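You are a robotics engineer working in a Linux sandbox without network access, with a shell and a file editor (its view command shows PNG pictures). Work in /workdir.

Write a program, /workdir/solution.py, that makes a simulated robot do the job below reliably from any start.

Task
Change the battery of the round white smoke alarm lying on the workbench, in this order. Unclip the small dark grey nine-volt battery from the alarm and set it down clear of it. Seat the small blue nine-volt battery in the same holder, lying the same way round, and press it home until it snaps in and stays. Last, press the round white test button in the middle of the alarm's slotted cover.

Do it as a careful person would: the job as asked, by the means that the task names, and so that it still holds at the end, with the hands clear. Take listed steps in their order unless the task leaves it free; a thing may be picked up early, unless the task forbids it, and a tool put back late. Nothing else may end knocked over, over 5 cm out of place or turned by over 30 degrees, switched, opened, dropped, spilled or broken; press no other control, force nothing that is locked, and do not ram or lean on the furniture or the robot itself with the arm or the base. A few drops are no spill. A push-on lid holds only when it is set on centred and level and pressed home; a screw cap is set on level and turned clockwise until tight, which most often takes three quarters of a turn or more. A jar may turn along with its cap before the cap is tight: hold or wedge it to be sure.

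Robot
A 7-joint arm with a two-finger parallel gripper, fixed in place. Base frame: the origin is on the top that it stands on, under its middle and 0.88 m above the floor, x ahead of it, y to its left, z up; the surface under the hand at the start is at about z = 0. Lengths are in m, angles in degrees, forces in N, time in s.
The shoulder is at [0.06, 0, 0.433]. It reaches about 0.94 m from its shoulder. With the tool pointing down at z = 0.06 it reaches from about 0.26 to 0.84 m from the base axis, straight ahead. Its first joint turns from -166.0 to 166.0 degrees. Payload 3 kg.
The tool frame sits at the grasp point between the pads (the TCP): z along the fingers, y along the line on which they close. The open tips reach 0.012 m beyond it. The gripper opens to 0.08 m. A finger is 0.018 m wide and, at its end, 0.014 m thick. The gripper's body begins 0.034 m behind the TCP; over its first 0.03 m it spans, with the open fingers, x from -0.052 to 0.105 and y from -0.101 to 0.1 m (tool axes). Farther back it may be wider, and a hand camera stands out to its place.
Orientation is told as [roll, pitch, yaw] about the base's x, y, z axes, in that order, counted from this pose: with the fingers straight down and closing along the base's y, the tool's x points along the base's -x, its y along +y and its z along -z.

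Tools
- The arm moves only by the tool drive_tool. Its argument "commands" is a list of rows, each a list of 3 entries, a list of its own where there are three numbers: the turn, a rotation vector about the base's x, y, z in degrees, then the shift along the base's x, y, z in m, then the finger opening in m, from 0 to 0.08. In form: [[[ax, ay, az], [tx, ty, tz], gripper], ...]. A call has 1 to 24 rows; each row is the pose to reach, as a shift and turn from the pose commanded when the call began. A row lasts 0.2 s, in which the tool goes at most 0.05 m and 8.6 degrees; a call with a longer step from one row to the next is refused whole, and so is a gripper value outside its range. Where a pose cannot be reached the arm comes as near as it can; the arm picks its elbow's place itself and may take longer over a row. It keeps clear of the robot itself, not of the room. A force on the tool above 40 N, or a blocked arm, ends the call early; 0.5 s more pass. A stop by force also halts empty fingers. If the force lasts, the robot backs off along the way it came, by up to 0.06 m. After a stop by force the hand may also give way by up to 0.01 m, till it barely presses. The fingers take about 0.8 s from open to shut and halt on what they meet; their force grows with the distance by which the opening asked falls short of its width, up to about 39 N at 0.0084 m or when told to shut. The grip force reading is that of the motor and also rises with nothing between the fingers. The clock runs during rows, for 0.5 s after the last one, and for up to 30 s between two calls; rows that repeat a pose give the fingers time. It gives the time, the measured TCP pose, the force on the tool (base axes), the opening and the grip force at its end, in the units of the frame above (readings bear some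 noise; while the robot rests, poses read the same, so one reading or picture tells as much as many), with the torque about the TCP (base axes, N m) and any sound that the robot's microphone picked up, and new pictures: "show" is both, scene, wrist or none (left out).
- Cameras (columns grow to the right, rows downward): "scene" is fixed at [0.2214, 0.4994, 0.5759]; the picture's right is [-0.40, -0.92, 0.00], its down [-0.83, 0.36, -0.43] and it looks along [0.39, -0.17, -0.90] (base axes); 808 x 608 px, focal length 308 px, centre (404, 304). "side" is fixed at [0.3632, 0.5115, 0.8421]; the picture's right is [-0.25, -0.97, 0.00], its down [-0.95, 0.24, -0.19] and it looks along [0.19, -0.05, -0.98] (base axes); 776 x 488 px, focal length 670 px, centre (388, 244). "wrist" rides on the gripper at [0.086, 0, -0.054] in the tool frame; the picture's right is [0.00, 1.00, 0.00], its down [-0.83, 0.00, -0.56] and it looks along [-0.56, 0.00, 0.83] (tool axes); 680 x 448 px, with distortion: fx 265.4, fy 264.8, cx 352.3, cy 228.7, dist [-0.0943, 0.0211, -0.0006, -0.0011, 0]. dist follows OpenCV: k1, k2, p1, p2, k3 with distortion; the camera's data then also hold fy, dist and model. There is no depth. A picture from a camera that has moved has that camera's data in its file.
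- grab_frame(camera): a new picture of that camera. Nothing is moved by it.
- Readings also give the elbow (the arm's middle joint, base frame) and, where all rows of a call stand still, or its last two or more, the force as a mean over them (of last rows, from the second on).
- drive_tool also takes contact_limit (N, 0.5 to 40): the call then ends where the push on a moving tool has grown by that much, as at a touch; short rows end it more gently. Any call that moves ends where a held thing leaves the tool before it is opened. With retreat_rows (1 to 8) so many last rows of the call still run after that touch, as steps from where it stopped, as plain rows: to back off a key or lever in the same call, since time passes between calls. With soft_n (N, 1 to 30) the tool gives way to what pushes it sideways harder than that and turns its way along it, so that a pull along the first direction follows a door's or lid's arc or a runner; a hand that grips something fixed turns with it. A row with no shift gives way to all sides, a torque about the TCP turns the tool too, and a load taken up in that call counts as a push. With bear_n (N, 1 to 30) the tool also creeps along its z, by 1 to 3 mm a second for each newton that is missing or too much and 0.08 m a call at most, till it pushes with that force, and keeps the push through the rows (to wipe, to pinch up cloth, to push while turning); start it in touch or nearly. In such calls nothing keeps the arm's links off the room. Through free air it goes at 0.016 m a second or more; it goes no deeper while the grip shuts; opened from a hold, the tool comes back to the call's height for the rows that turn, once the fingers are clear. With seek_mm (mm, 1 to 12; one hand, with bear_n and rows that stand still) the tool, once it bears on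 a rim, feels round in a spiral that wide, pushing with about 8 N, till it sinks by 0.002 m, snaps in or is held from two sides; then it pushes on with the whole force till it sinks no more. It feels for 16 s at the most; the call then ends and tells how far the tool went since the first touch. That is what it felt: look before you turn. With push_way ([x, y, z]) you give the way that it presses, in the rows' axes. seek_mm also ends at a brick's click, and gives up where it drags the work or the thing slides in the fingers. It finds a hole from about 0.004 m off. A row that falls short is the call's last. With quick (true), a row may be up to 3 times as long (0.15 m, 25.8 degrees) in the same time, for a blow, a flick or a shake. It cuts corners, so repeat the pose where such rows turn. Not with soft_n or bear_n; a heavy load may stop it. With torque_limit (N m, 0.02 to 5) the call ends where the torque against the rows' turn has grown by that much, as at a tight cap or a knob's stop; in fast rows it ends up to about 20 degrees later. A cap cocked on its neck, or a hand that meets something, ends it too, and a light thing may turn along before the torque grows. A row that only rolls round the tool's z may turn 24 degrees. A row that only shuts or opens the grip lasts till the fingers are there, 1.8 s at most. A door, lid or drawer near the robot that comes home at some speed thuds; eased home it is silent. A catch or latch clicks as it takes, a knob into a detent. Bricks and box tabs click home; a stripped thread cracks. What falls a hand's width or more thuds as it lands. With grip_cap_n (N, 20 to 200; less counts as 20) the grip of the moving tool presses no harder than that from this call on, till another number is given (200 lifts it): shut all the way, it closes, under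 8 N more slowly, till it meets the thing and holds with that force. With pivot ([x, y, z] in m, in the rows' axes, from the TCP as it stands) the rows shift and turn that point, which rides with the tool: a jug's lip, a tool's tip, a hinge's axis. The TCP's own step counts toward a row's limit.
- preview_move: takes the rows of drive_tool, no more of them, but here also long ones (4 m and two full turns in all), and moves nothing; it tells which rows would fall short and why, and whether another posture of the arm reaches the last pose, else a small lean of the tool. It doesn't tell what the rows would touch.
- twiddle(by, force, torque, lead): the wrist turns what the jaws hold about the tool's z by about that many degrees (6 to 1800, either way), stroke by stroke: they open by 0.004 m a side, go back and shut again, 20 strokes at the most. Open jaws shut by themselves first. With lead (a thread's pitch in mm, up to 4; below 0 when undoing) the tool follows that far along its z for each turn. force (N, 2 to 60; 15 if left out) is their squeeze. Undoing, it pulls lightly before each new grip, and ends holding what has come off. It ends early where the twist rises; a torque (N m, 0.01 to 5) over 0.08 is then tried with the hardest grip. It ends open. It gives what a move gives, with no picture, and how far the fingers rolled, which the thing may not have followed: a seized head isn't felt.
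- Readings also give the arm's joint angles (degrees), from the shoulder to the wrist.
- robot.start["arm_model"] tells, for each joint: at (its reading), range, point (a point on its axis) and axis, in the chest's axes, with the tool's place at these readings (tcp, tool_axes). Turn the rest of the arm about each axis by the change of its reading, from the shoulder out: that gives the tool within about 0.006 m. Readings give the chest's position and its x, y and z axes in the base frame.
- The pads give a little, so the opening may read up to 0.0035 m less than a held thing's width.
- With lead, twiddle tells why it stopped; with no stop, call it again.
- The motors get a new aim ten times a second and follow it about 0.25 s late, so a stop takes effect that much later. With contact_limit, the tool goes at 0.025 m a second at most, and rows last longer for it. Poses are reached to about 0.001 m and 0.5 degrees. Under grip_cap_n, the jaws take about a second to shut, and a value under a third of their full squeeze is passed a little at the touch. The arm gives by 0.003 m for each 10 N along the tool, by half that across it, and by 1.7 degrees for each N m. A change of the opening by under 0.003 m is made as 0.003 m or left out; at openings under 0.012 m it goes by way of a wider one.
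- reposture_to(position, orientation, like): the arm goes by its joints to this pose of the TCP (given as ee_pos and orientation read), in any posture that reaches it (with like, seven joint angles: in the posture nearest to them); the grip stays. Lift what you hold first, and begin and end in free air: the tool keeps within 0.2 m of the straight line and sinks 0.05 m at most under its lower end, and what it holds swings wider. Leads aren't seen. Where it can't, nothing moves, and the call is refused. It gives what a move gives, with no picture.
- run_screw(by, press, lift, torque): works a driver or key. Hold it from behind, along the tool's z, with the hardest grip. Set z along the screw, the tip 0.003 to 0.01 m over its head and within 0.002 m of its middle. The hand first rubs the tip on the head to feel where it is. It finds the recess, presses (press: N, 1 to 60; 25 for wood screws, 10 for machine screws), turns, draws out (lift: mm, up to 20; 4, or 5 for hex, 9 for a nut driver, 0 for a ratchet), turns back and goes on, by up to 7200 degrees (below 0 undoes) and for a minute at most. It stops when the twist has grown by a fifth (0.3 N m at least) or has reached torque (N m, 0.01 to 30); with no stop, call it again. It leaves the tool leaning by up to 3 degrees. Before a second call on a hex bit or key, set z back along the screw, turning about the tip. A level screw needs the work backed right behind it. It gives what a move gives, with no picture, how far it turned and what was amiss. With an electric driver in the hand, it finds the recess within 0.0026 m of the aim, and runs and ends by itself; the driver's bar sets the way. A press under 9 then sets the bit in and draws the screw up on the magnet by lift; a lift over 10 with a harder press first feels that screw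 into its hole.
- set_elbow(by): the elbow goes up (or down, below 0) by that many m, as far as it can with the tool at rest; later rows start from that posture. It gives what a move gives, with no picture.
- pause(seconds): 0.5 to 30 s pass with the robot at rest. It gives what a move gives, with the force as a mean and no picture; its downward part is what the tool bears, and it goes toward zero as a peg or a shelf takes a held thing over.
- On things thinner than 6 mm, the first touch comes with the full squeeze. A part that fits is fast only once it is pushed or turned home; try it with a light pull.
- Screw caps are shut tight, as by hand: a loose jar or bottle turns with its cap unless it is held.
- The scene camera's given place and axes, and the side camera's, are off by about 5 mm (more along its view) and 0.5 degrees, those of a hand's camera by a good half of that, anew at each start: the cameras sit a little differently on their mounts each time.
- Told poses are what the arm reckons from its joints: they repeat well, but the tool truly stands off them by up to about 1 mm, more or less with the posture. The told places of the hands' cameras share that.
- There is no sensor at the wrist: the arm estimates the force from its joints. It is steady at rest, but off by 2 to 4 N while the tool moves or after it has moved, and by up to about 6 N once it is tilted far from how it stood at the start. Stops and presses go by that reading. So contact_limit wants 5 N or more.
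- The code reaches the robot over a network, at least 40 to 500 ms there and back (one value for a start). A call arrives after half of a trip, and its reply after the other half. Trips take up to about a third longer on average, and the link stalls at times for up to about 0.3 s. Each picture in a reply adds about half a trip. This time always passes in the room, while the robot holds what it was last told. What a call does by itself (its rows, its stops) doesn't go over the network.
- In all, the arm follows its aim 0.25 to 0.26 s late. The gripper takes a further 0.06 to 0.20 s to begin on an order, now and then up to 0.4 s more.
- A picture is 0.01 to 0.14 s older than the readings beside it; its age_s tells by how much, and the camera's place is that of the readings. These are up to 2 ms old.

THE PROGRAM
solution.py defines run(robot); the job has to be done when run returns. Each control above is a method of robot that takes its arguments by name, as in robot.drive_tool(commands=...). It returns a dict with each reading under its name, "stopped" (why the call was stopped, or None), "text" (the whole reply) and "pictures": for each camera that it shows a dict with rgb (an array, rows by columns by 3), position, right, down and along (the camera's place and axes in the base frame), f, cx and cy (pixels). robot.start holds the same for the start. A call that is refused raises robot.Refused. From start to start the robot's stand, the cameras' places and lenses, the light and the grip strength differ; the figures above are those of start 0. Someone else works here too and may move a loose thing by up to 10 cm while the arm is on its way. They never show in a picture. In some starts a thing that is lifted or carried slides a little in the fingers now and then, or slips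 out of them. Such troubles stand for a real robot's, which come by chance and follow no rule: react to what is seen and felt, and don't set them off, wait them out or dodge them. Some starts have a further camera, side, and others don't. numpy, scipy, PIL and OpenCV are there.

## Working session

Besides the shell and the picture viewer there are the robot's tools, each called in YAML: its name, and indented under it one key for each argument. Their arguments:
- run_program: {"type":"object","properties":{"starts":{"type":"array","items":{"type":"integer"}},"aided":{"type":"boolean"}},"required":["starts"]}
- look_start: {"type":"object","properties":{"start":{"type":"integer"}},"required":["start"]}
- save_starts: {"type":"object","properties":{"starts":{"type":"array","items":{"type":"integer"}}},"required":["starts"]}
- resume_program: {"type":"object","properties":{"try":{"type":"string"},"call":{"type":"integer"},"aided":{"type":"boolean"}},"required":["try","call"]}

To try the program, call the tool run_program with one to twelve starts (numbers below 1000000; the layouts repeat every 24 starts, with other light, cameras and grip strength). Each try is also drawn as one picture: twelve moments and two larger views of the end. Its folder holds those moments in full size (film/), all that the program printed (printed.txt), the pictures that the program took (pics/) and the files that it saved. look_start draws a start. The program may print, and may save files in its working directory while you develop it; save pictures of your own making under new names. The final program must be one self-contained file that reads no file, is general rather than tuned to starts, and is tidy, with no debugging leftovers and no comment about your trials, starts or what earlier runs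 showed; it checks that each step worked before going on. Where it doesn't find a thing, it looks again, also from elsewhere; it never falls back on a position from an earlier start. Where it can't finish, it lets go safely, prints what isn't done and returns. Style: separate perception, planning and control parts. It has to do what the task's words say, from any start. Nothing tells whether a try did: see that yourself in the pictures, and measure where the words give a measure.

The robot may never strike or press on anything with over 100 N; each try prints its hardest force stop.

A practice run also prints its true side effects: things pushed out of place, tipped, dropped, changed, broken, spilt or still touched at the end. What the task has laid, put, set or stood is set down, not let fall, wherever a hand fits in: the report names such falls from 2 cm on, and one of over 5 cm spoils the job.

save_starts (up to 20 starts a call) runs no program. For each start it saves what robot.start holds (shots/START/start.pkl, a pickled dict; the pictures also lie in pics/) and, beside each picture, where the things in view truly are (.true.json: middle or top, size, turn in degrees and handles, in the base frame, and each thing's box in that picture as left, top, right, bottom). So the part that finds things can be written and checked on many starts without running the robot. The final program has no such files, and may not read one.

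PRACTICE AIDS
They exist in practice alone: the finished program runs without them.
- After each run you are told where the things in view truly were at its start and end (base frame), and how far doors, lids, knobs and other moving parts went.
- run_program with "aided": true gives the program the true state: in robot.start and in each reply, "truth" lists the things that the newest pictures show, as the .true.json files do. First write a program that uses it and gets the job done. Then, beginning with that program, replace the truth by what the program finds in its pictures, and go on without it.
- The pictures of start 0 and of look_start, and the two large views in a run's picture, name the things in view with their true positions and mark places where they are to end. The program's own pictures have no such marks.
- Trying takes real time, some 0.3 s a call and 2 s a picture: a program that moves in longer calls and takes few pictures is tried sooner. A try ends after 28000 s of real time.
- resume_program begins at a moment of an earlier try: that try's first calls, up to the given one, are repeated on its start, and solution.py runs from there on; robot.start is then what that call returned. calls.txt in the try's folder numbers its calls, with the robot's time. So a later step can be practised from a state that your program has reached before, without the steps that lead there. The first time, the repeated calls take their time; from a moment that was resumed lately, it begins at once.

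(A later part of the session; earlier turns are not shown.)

View /workdir/v/m_scene0.jpg

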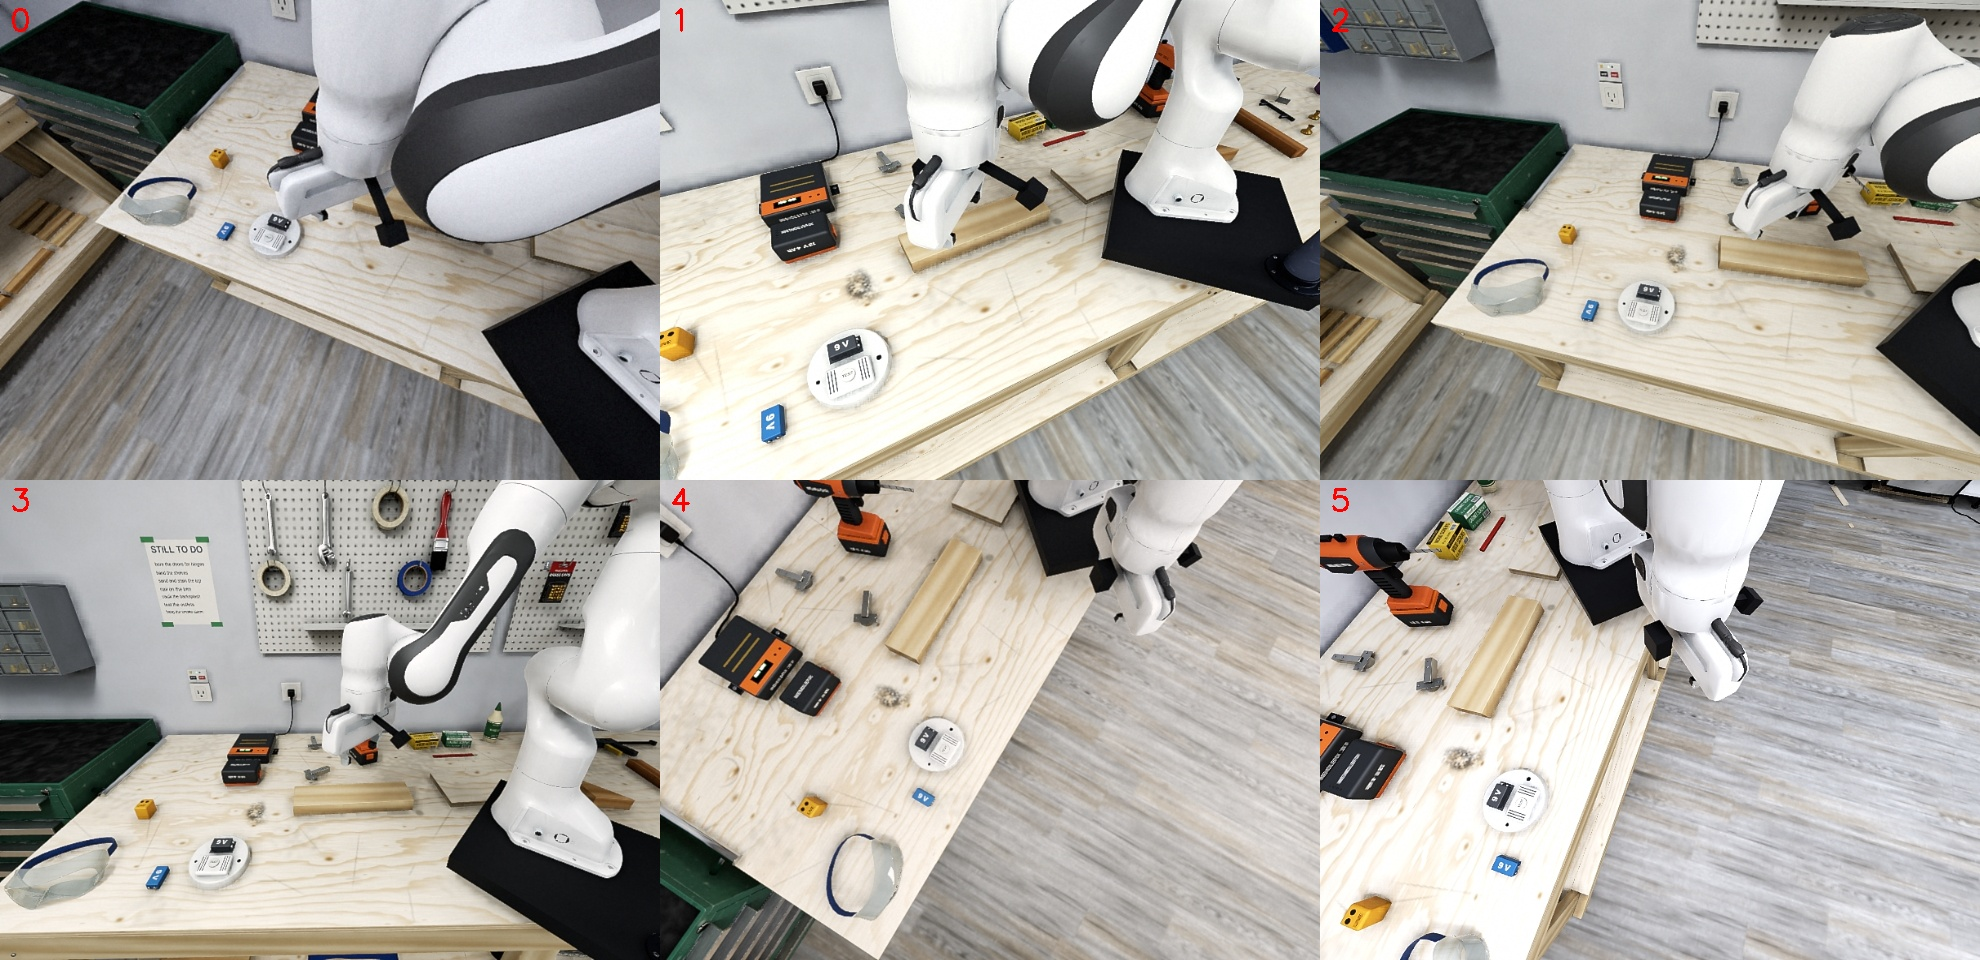

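View /workdir/v/m_scene1.jpg

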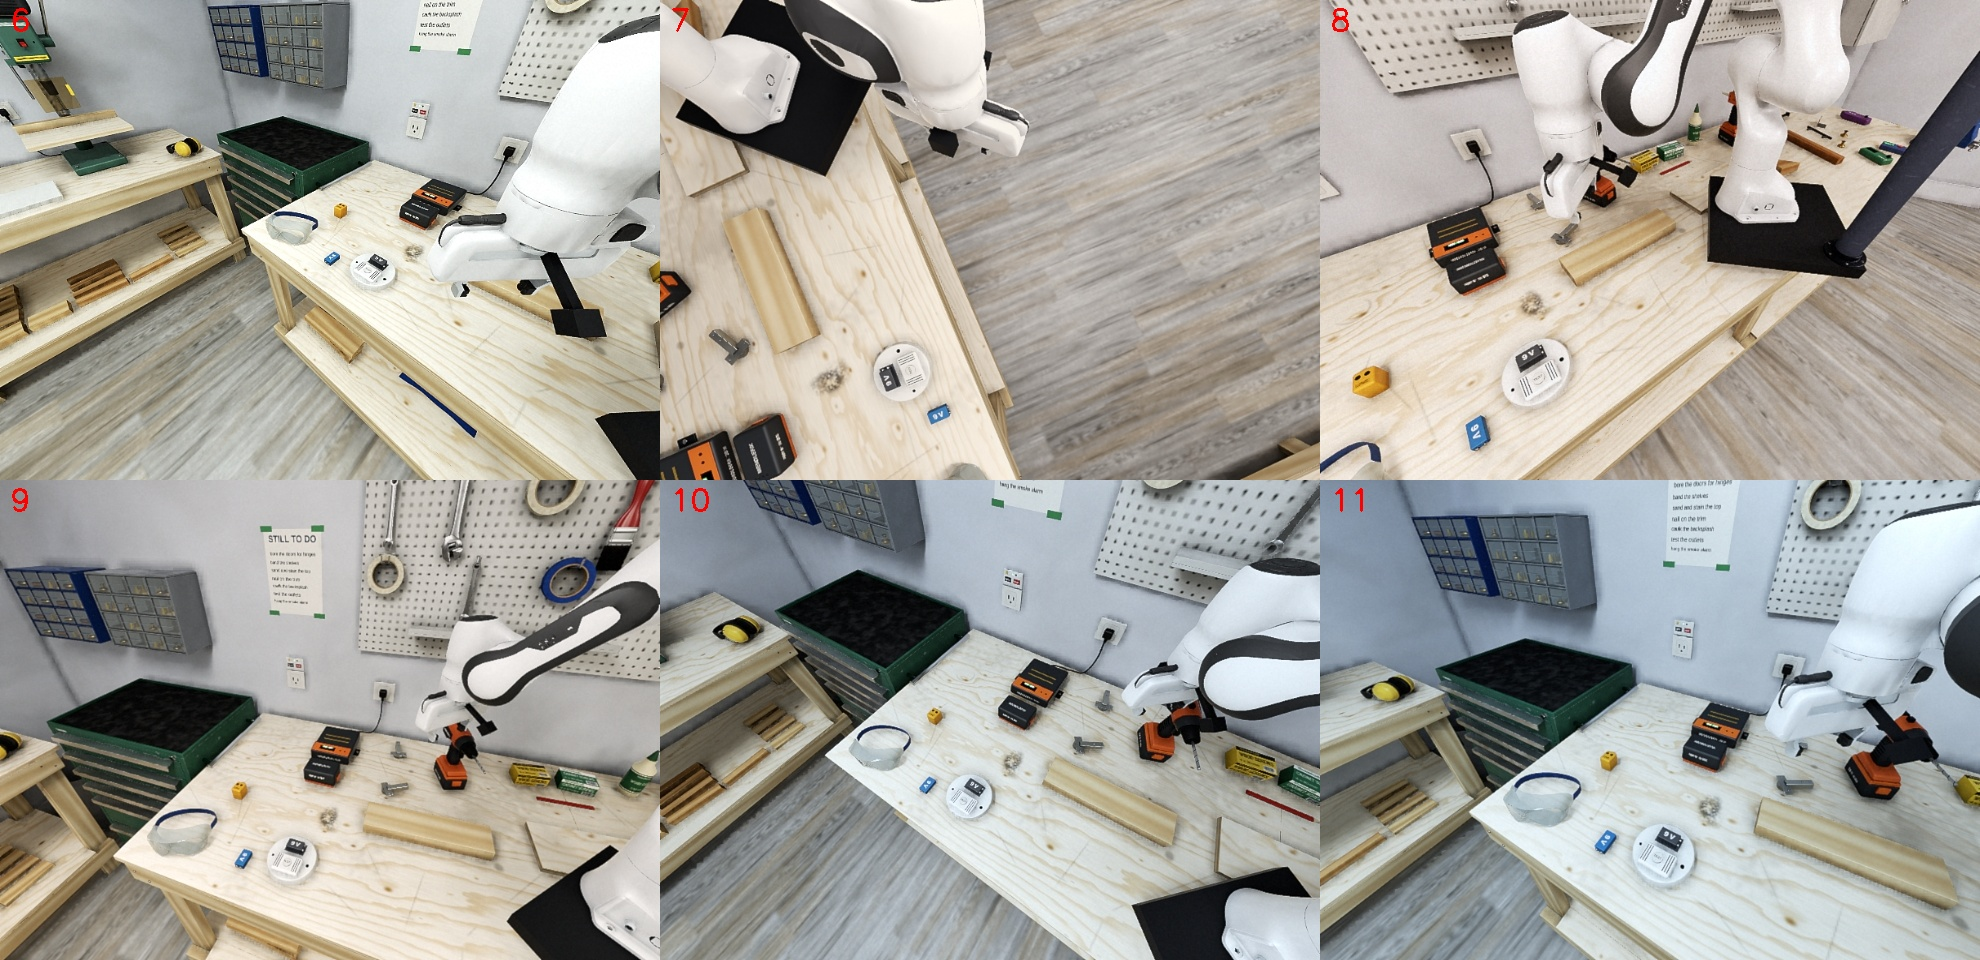

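View /workdir/v/m_scene2.jpg

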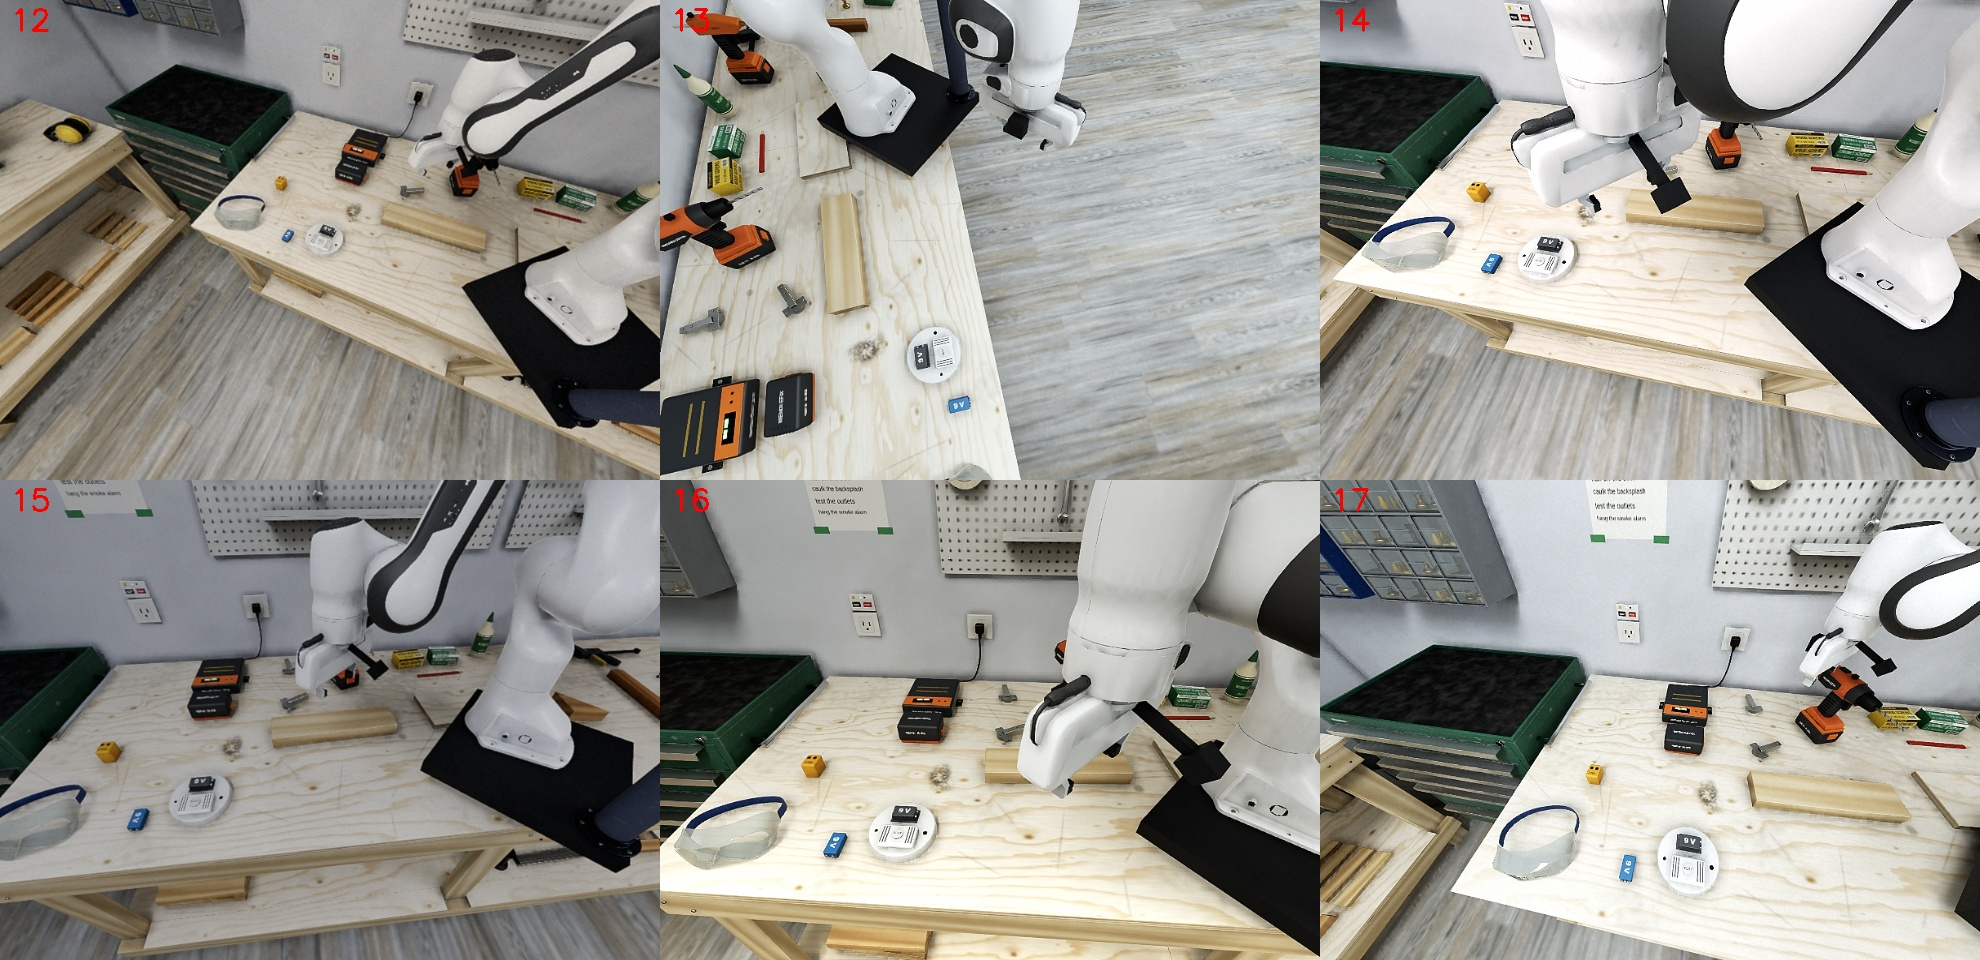

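View /workdir/v/m_scene3.jpg

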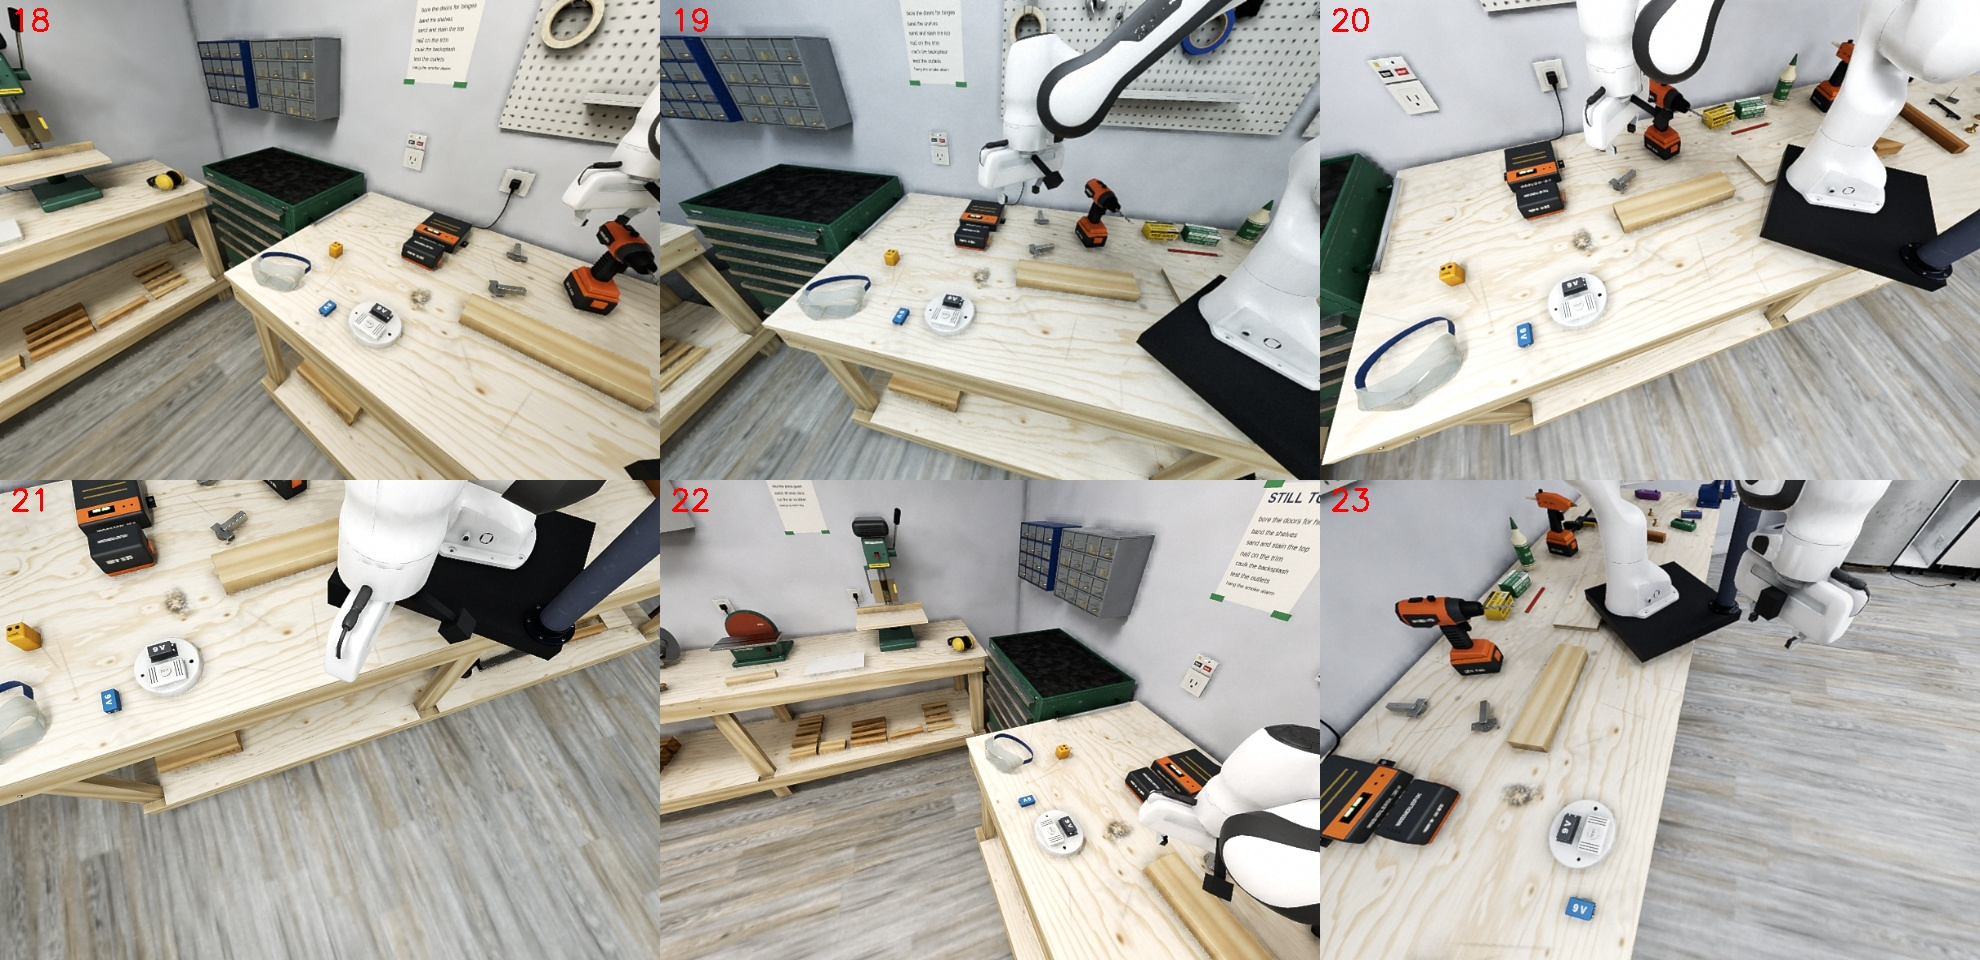

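```bash
cd /workdir; cat > ctl.py <<'E'
import numpy as np, cv2, pickle
from scipy.spatial.transform import Rotation as Rot
R0=np.diag([-1.,1.,-1.])
def rot(rpy): return Rot.from_euler('xyz',rpy,degrees=True)
class Arm:
    def __init__(s,robot):
        s.r=robot; s.last=robot.start
        s.p=np.array(robot.start['ee_pos'],float); s.R=rot(robot.start['orientation']); s.g=robot.start['finger_gap']
        s.n=0
    def go(s,p=None,rpy=None,g=None,step=0.04,hold=0,show=None,**kw):
        p=s.p if p is None else np.array(p,float); R=s.R if rpy is None else rot(rpy)
        if g is not None: s.g=g
        while True:
            d=p-s.p; rv=(R*s.R.inv()).as_rotvec(degrees=True)
            n=max(1,int(np.ceil(max(np.linalg.norm(d)/step,np.linalg.norm(rv)/8))))
            m=min(n,24-hold)
            rows=[[list(rv*i/n),list(d*i/n),s.g] for i in range(1,m+1)]
            if m==n: rows+= [rows[-1]]*hold
            a=dict(kw)
            if show and m==n: a['show']=show
            r=s.r.drive_tool(commands=rows,**a); s.last=r
            s.p=s.p+d*m/n; s.R=Rot.from_rotvec(rv*m/n,degrees=True)*s.R
            print('go',np.round(s.p,4),kw,'->',r['text'].replace('\n',' | ').split('joint angles')[0], '| STOP',r['stopped'], r.get('sound'))
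            if r['stopped']:
                s.p=np.array(r['ee_pos']); return r
            if m==n: return r
    def save(s,name,r=None):
        r=r or s.last
        pickle.dump(r,open(name+'.pkl','wb'))
E
cat ctl.py > solution.py; cat >> solution.py <<'E'
def run(robot):
    a=Arm(robot)
    T={t['name']:t for t in robot.start['truth']}
    print(T)
    c=np.array(T['smoke alarm']['centre']); ob=np.array(T['old nine volt battery']['centre']); nb=np.array(T['new nine volt battery']['centre'])
    r=a.go([c[0],c[1],0.2],[0,0,45],show='wrist'); a.save('a0'); print(r['text']); print(r.keys())
    a.go([c[0],c[1],0.1],[0,0,45],show='wrist'); a.save('a1')
    a.go([ob[0],ob[1],0.065],[0,0,45],show='wrist'); a.save('a2')
    a.go([ob[0],ob[1],0.065],[0,0,-45],show='wrist'); a.save('a3')
    a.go([ob[0],ob[1],0.1],[0,0,-45])
    a.go([nb[0],nb[1],0.1],[0,0,-45],show='wrist'); a.save('a4')
    a.go([nb[0],nb[1],0.04],[0,0,-45],show='wrist'); a.save('a5')
    a.go([nb[0],nb[1],0.1],[0,0,-45])
    a.go([ob[0],ob[1],0.1],[0,0,135])
    a.go([ob[0],ob[1],0.065],[0,0,135],show='wrist'); a.save('a6')
    a.go([ob[0],ob[1],0.15],[0,0,135])
    r=a.go([ob[0],ob[1],0.15],[0,0,45],g=0,show='both'); a.save('a7')
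E
```

```text
(no output)
```

run_program:
  starts: [0]
  aided: true

```text
start 0: the program ran to its end; ended at 25 s after 12 calls; force stops 0; side effects: none; picture: runs/003_start0/film.png
truly, at the start (base frame, m): smoke alarm middle [0.537, 0.509, 0.017], turned -135.0 degrees; smoke alarm test key middle [0.519, 0.528, 0.036], slid to -0.0 (shut 0.0, open 0.002); old nine volt battery middle [0.556, 0.491, 0.031], turned -135.0 degrees; hanging cleat middle [0.453, 0.141, 0.019], turned -132.0 degrees; new nine volt battery middle [0.594, 0.622, 0.009], turned 135.0 degrees; cup hinge middle [0.629, 0.113, 0.01], turned -105.0 degrees
truly, at the end (base frame, m): smoke alarm middle [0.537, 0.509, 0.017], turned -135.0 degrees; smoke alarm test key middle [0.519, 0.528, 0.036], slid to -0.0 (shut 0.0, open 0.002); old nine volt battery middle [0.556, 0.491, 0.031], turned -135.0 degrees; new nine volt battery middle [0.594, 0.622, 0.009], turned 135.0 degrees; battery pack middle [0.788, 0.307, 0.031], turned -135.0 degrees; outlet tester middle [0.834, 0.58, 0.011], turned -135.0 degrees; safety goggles middle [0.749, 0.75, 0.037], turned -115.0 degrees; hanging cleat middle [0.453, 0.141, 0.019], turned -132.0 degrees; cup hinge middle [0.629, 0.113, 0.01], turned -105.0 degrees
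truly, parts that move: smoke alarm test key slides from 0 (shut) to 2 (open) mm: -0 at the start, -0 to -0 on the way, -0 at the end
0.537 0.509 0.1  ] {} -> time_s: 3.4 | ee_pos: [0.5376, 0.5098, 0.1007] | orientation: [-0.2, -0.1, 45.0] | force: [-0.8, -1.7, 0.6] | moment: [0.25, -0.14, -0.01] | finger_gap: 0.08 | gripper_force: 0.1 |  | STOP None None
go [0.556 0.491 0.065] {} -> time_s: 4.7 | ee_pos: [0.5562, 0.4914, 0.0655] | orientation: [-0.1, -0.1, 45.0] | force: [-1.9, -0.4, 0.2] | moment: [0.09, -0.34, 0.01] | finger_gap: 0.08 | gripper_force: 0.1 |  | STOP None None
go [0.556 0.491 0.065] {} -> time_s: 8.0 | ee_pos: [0.5561, 0.4908, 0.0649] | orientation: [-0.1, 0.2, -45.1] | force: [-2.1, -0.7, -2.5] | moment: [0.09, -0.29, -0.01] | finger_gap: 0.08 | gripper_force: 0.1 |  | STOP None None
go [0.556 0.491 0.1  ] {} -> time_s: 9.3 | ee_pos: [0.556, 0.4906, 0.1005] | orientation: [0.0, 0.0, -44.9] | force: [-0.9, -0.2, 0.0] | moment: [0.09, -0.12, 0.06] | finger_gap: 0.08 | gripper_force: 0.1 |  | STOP None None
go [0.594 0.622 0.1  ] {} -> time_s: 11.3 | ee_pos: [0.5863, 0.5967, 0.0998] | orientation: [-0.1, 0.0, -44.9] | force: [-0.8, -0.1, 0.3] | moment: [-0.02, -0.11, 0.04] | finger_gap: 0.08 | gripper_force: 0.0 |  | STOP None None
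go [0.594 0.622 0.04 ] {} -> time_s: 12.4 | ee_pos: [0.5859, 0.596, 0.0914] | orientation: [0.1, 0.1, -44.9] | force: [0.6, 2.1, -0.1] | moment: [-0.28, 0.01, 0.01] | finger_gap: 0.08 | gripper_force: 0.0 |  | STOP None None
go [0.594 0.622 0.1  ] {} -> time_s: 13.8 | ee_pos: [0.5846, 0.5957, 0.1498] | orientation: [-0.1, 0.0, -44.9] | force: [-1.4, -0.2, -0.1] | moment: [0.13, -0.15, -0.09] | finger_gap: 0.08 | gripper_force: 0.0 |  | STOP None None
go [0.556 0.491 0.1  ] {} -> time_s: 19.1 | ee_pos: [0.5473, 0.4654, 0.1507] | orientation: [0.0, -0.2, 135.2] | force: [-1.2, -0.2, -1.2] | moment: [0.01, -0.32, 0.13] | finger_gap: 0.08 | gripper_force: 0.1 |  | STOP None None
go [0.556 0.491 0.065] {} -> time_s: 20.1 | ee_pos: [0.5475, 0.4654, 0.116] | orientation: [0.0, -0.2, 134.9] | force: [-1.4, -1.0, -0.8] | moment: [0.13, -0.23, -0.12] | finger_gap: 0.08 | gripper_force: 0.1 |  | STOP None None
go [0.556 0.491 0.15 ] {} -> time_s: 21.6 | ee_pos: [0.5472, 0.4641, 0.2005] | orientation: [0.0, -0.2, 134.9] | force: [0.9, -0.9, 0.7] | moment: [0.21, 0.02, -0.1] | finger_gap: 0.08 | gripper_force: 0.1 |  | STOP None None
go [0.556 0.491 0.15 ] {} -> time_s: 24.9 | ee_pos: [0.5473, 0.4651, 0.2008] | orientation: [0.1, -0.1, 44.9] | force: [-1.0, -1.2, -1.9] | moment: [0.22, -0.3, 0.05] | finger_gap: 0.0 | gripper_force: 27.1 |  | STOP None None
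```

```bash
cd /workdir; ls runs/003_start0 runs/003_start0/pics; head -40 runs/003_start0/printed.txt | cut -c1-600 | tail -22; cat runs/003_start0/calls.txt | cut -c1-200; python3 -c "
import cv2,numpy as np,glob
f=sorted(glob.glob('runs/003_start0/pics/*wrist.png'));print(f)
ims=[cv2.imread(x) for x in f]
ims=ims[-8:]
cv2.imwrite('v/a.png',np.vstack([np.hstack(ims[0:2]),np.hstack(ims[2:4])]))
cv2.imwrite('v/b.png',np.vstack([np.hstack(ims[4:6]),np.hstack(ims[6:8])]))
"
```

```text
runs/003_start0:
a0.pkl
a1.pkl
a2.pkl
a3.pkl
a4.pkl
a5.pkl
a6.pkl
a7.pkl
calls.txt
film
film.png
pics
printed.txt
solution.py

runs/003_start0/pics:
000_scene.json
000_scene.png
000_side.json
000_side.png
000_wrist.json
000_wrist.png
001_wrist.json
001_wrist.png
002_wrist.json
002_wrist.png
003_wrist.json
003_wrist.png
004_wrist.json
004_wrist.png
007_wrist.json
007_wrist.png
008_wrist.json
008_wrist.png
013_wrist.json
013_wrist.png
015_scene.json
015_scene.png
015_wrist.json
015_wrist.png
orientation: [-0.1, 0.0, 45.0]
force: [-0.7, 0.1, 0.3]
moment: [-0.03, -0.21, -0.05]
finger_gap: 0.08
gripper_force: 0.0
joint angles: [40.3, 42.7, 7.7, 91.0, -7.4, 46.8, 6.1]
elbow: [0.2619, 0.1859, 0.61]
joints allow a turn about the tool's z of: [140.0, -240.0]
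chest position: [-0.0001, -0.0001, 0.4331]
chest axes: [[1.0, 0.0, 0.0], [0.0, 1.0, 0.0], [0.0, 0.0, 1.0]]
dict_keys(['stopped', 'text', 'time_s', 'ee_pos', 'orientation', 'force', 'moment', 'finger_gap', 'gripper_force', 'joint angles', 'elbow', "joints allow a turn about the tool's z of", 'chest position', 'chest axes', 'truth', 'pictures'])
go [0.537 0.509 0.1  ] {} -> time_s: 3.4 | ee_pos: [0.5376, 0.5098, 0.1007] | orientation: [-0.2, -0.1, 45.0] | force: [-0.8, -1.7, 0.6] | moment: [0.25, -0.14, -0.01] | finger_gap: 0.08 | gripper_force: 0.1 |  | STOP None None
go [0.556 0.491 0.065] {} -> time_s: 4.7 | ee_pos: [0.5562, 0.4914, 0.0655] | orientation: [-0.1, -0.1, 45.0] | force: [-1.9, -0.4, 0.2] | moment: [0.09, -0.34, 0.01] | finger_gap: 0.08 | gripper_force: 0.1 |  | STOP None None
go [0.556 0.491 0.065] {} -> time_s: 8.0 | ee_pos: [0.5561, 0.4908, 0.0649] | orientation: [-0.1, 0.2, -45.1] | force: [-2.1, -0.7, -2.5] | moment: [0.09, -0.29, -0.01] | finger_gap: 0.08 | gripper_force: 0.1 |  | STOP None None
go [0.556 0.491 0.1  ] {} -> time_s: 9.3 | ee_pos: [0.556, 0.4906, 0.1005] | orientation: [0.0, 0.0, -44.9] | force: [-0.9, -0.2, 0.0] | moment: [0.09, -0.12, 0.06] | finger_gap: 0.08 | gripper_force: 0.1 |  | STOP None None
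go [0.594 0.622 0.1  ] {} -> time_s: 11.3 | ee_pos: [0.5863, 0.5967, 0.0998] | orientation: [-0.1, 0.0, -44.9] | force: [-0.8, -0.1, 0.3] | moment: [-0.02, -0.11, 0.04] | finger_gap: 0.08 | gripper_force: 0.0 |  | STOP None None
go [0.594 0.622 0.04 ] {} -> time_s: 12.4 | ee_pos: [0.5859, 0.596, 0.0914] | orientation: [0.1, 0.1, -44.9] | force: [0.6, 2.1, -0.1] | moment: [-0.28, 0.01, 0.01] | finger_gap: 0.08 | gripper_force: 0.0 |  | STOP None None
go [0.594 0.622 0.1  ] {} -> time_s: 13.8 | ee_pos: [0.5846, 0.5957, 0.1498] | orientation: [-0.1, 0.0, -44.9] | force: [-1.4, -0.2, -0.1] | moment: [0.13, -0.15, -0.09] | finger_gap: 0.08 | gripper_force: 0.0 |  | STOP None None
go [0.556 0.491 0.1  ] {} -> time_s: 19.1 | ee_pos: [0.5473, 0.4654, 0.1507] | orientation: [0.0, -0.2, 135.2] | force: [-1.2, -0.2, -1.2] | moment: [0.01, -0.32, 0.13] | finger_gap: 0.08 | gripper_force: 0.1 |  | STOP None None
go [0.556 0.491 0.065] {} -> time_s: 20.1 | ee_pos: [0.5475, 0.4654, 0.116] | orientation: [0.0, -0.2, 134.9] | force: [-1.4, -1.0, -0.8] | moment: [0.13, -0.23, -0.12] | finger_gap: 0.08 | gripper_force: 0.1 |  | STOP None None
go [0.556 0.491 0.15 ] {} -> time_s: 21.6 | ee_pos: [0.5472, 0.4641, 0.2005] | orientation: [0.0, -0.2, 134.9] | force: [0.9, -0.9, 0.7] | moment: [0.21, 0.02, -0.1] | finger_gap: 0.08 | gripper_force: 0.1 |  | STOP None None
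go [0.556 0.491 0.15 ] {} -> time_s: 24.9 | ee_pos: [0.5473, 0.4651, 0.2008] | orientation: [0.1, -0.1, 44.9] | force: [-1.0, -1.2, -1.9] | moment: [0.22, -0.3, 0.05] | finger_gap: 0.0 | gripper_force: 27.1 |  | STOP None None
1 1.9 s drive_tool
2 3.4 s drive_tool
3 4.7 s drive_tool
4 8.0 s drive_tool
5 9.3 s drive_tool
6 11.3 s drive_tool
7 12.4 s drive_tool
8 13.8 s drive_tool
9 19.1 s drive_tool
10 20.1 s drive_tool
11 21.6 s drive_tool
12 24.9 s drive_tool
['runs/003_start0/pics/000_wrist.png', 'runs/003_start0/pics/001_wrist.png', 'runs/003_start0/pics/002_wrist.png', 'runs/003_start0/pics/003_wrist.png', 'runs/003_start0/pics/004_wrist.png', 'runs/003_start0/pics/007_wrist.png', 'runs/003_start0/pics/008_wrist.png', 'runs/003_start0/pics/013_wrist.png', 'runs/003_start0/pics/015_wrist.png']
```

View /workdir/v/a.png

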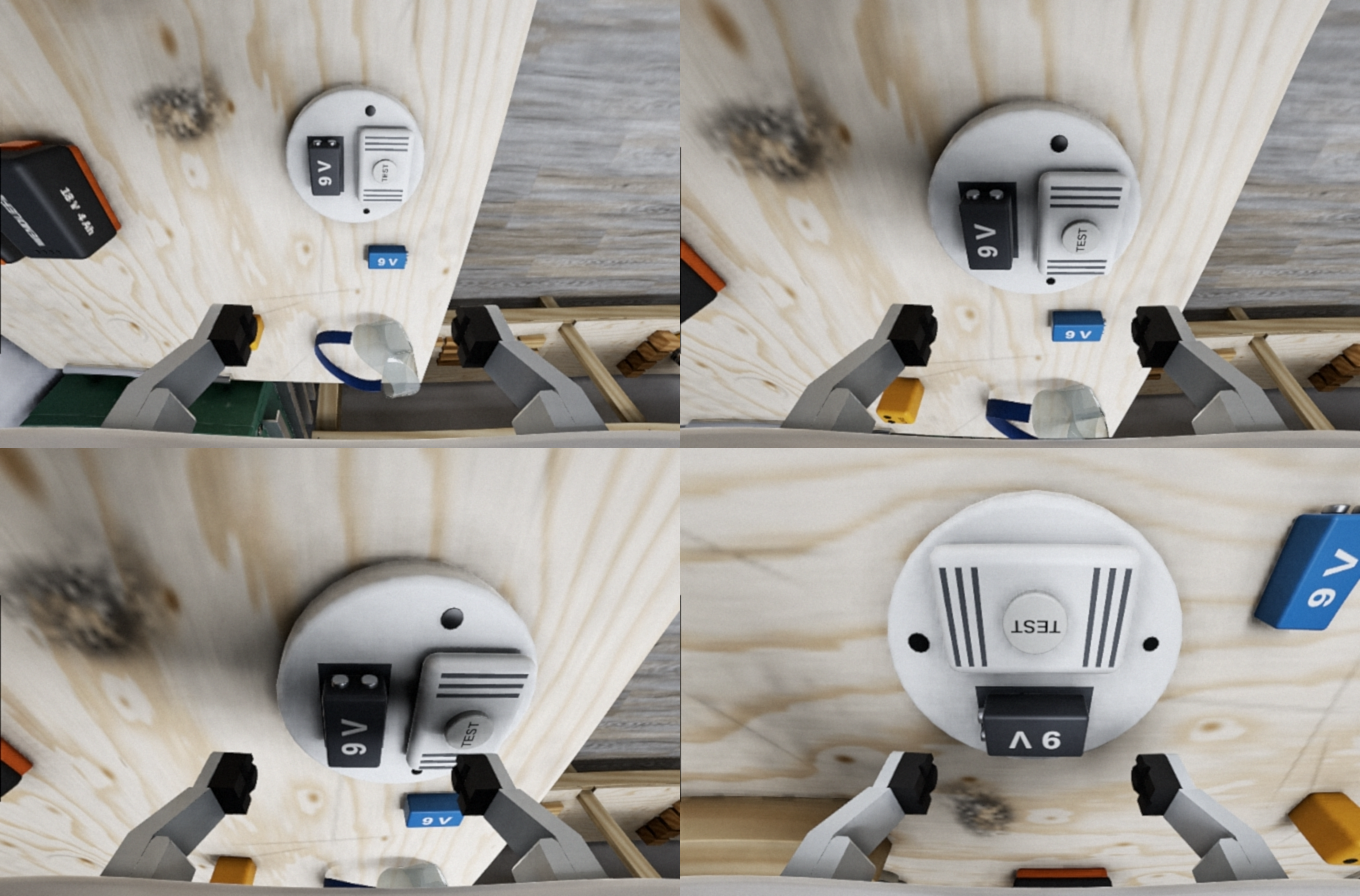

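View /workdir/v/b.png

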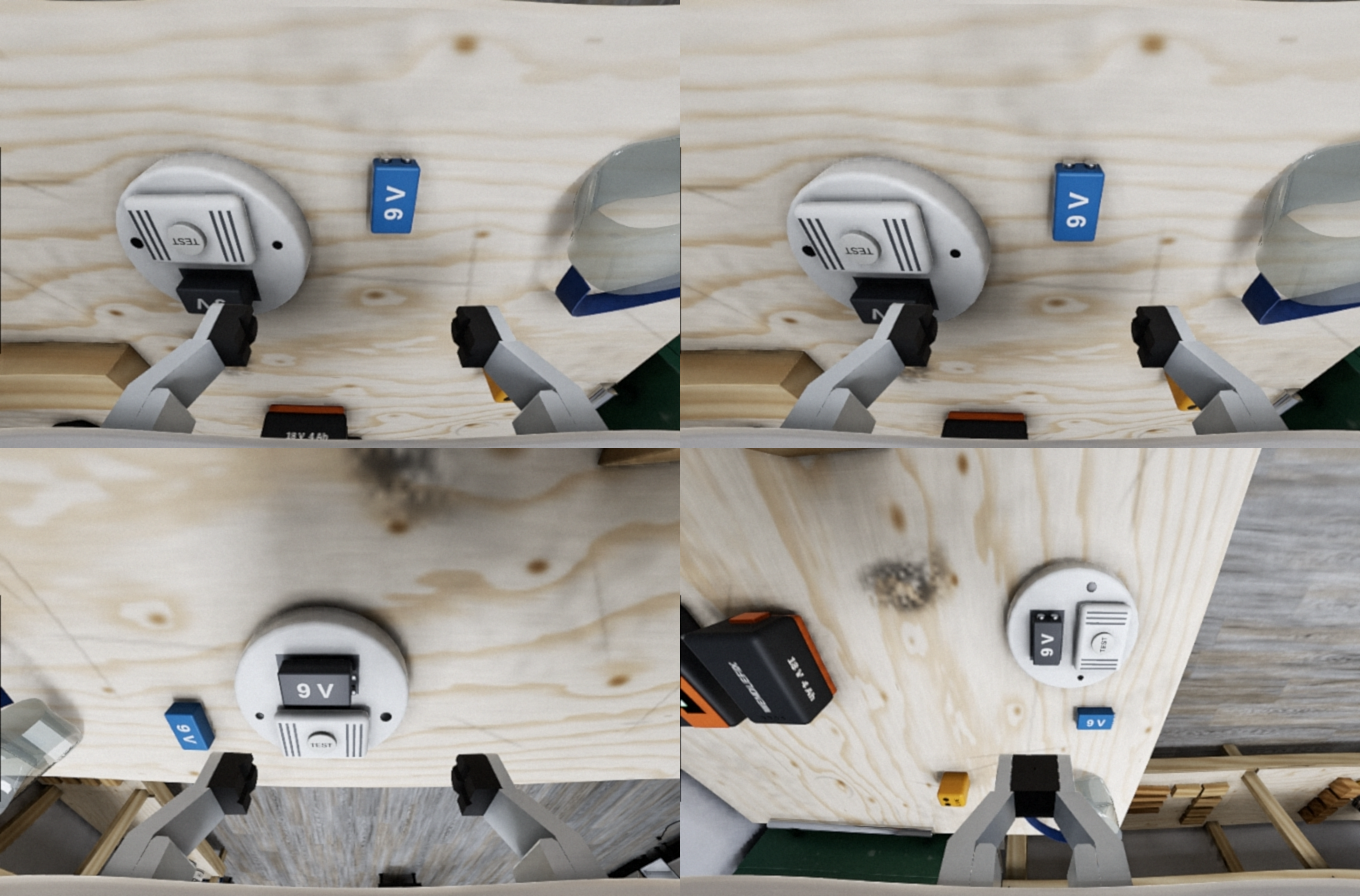

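```bash
cd /workdir; cat > vis.py <<'E'
import numpy as np, cv2, pickle
def project(cam,P):
    d=np.asarray(P,float)-cam['position']
    z=d@cam['along']; x=d@cam['right']/z; y=d@cam['down']/z
    if 'dist' in cam:
        k1,k2,p1,p2,k3=cam['dist']; r2=x*x+y*y; k=1+r2*(k1+r2*(k2+r2*k3))
        x,y=x*k+2*p1*x*y+p2*(r2+2*x*x), y*k+p1*(r2+2*y*y)+2*p2*x*y
    return np.stack([cam['cx']+cam['f']*x, cam['cy']+cam.get('fy',cam['f'])*y],-1)
def rect(cam,c,yaw,z,half=0.07,res=0.0002):
    u=np.array([np.cos(np.radians(yaw)),np.sin(np.radians(yaw)),0]); v=np.array([-u[1],u[0],0])
    t=np.arange(-half,half,res)
    P=np.array([c[0],c[1],z])+t[None,:,None]*u+(-t)[:,None,None]*v
    uv=project(cam,P).astype(np.float32)
    return cv2.remap(cam['rgb'],uv[...,0],uv[...,1],cv2.INTER_CUBIC)
def grid(im,half,res):
    im=im.copy()
    for k in range(-int(half*100),int(half*100)+1):
        p=int(round((k*0.01+half)/res))
        col=(255,0,0) if k==0 else (0,200,0)
        im[p:p+1,::4]=col; im[::4,p:p+1]=col
    return im
E
python3 -c "
from vis import *
rows=[]
for z in (0.023,0.0345,0.04):
  r=[]
  for n in ('a1','a3','a6'):
    cam=pickle.load(open(f'runs/003_start0/{n}.pkl','rb'))['pictures']['wrist']
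    r.append(grid(rect(cam,[0.5374,0.5091],-135,z,0.07,0.00025),0.07,0.00025))
  rows.append(np.hstack(r))
cv2.imwrite('v/a.png',np.vstack(rows)[...,::-1])
"
```

```text
(no output)
```

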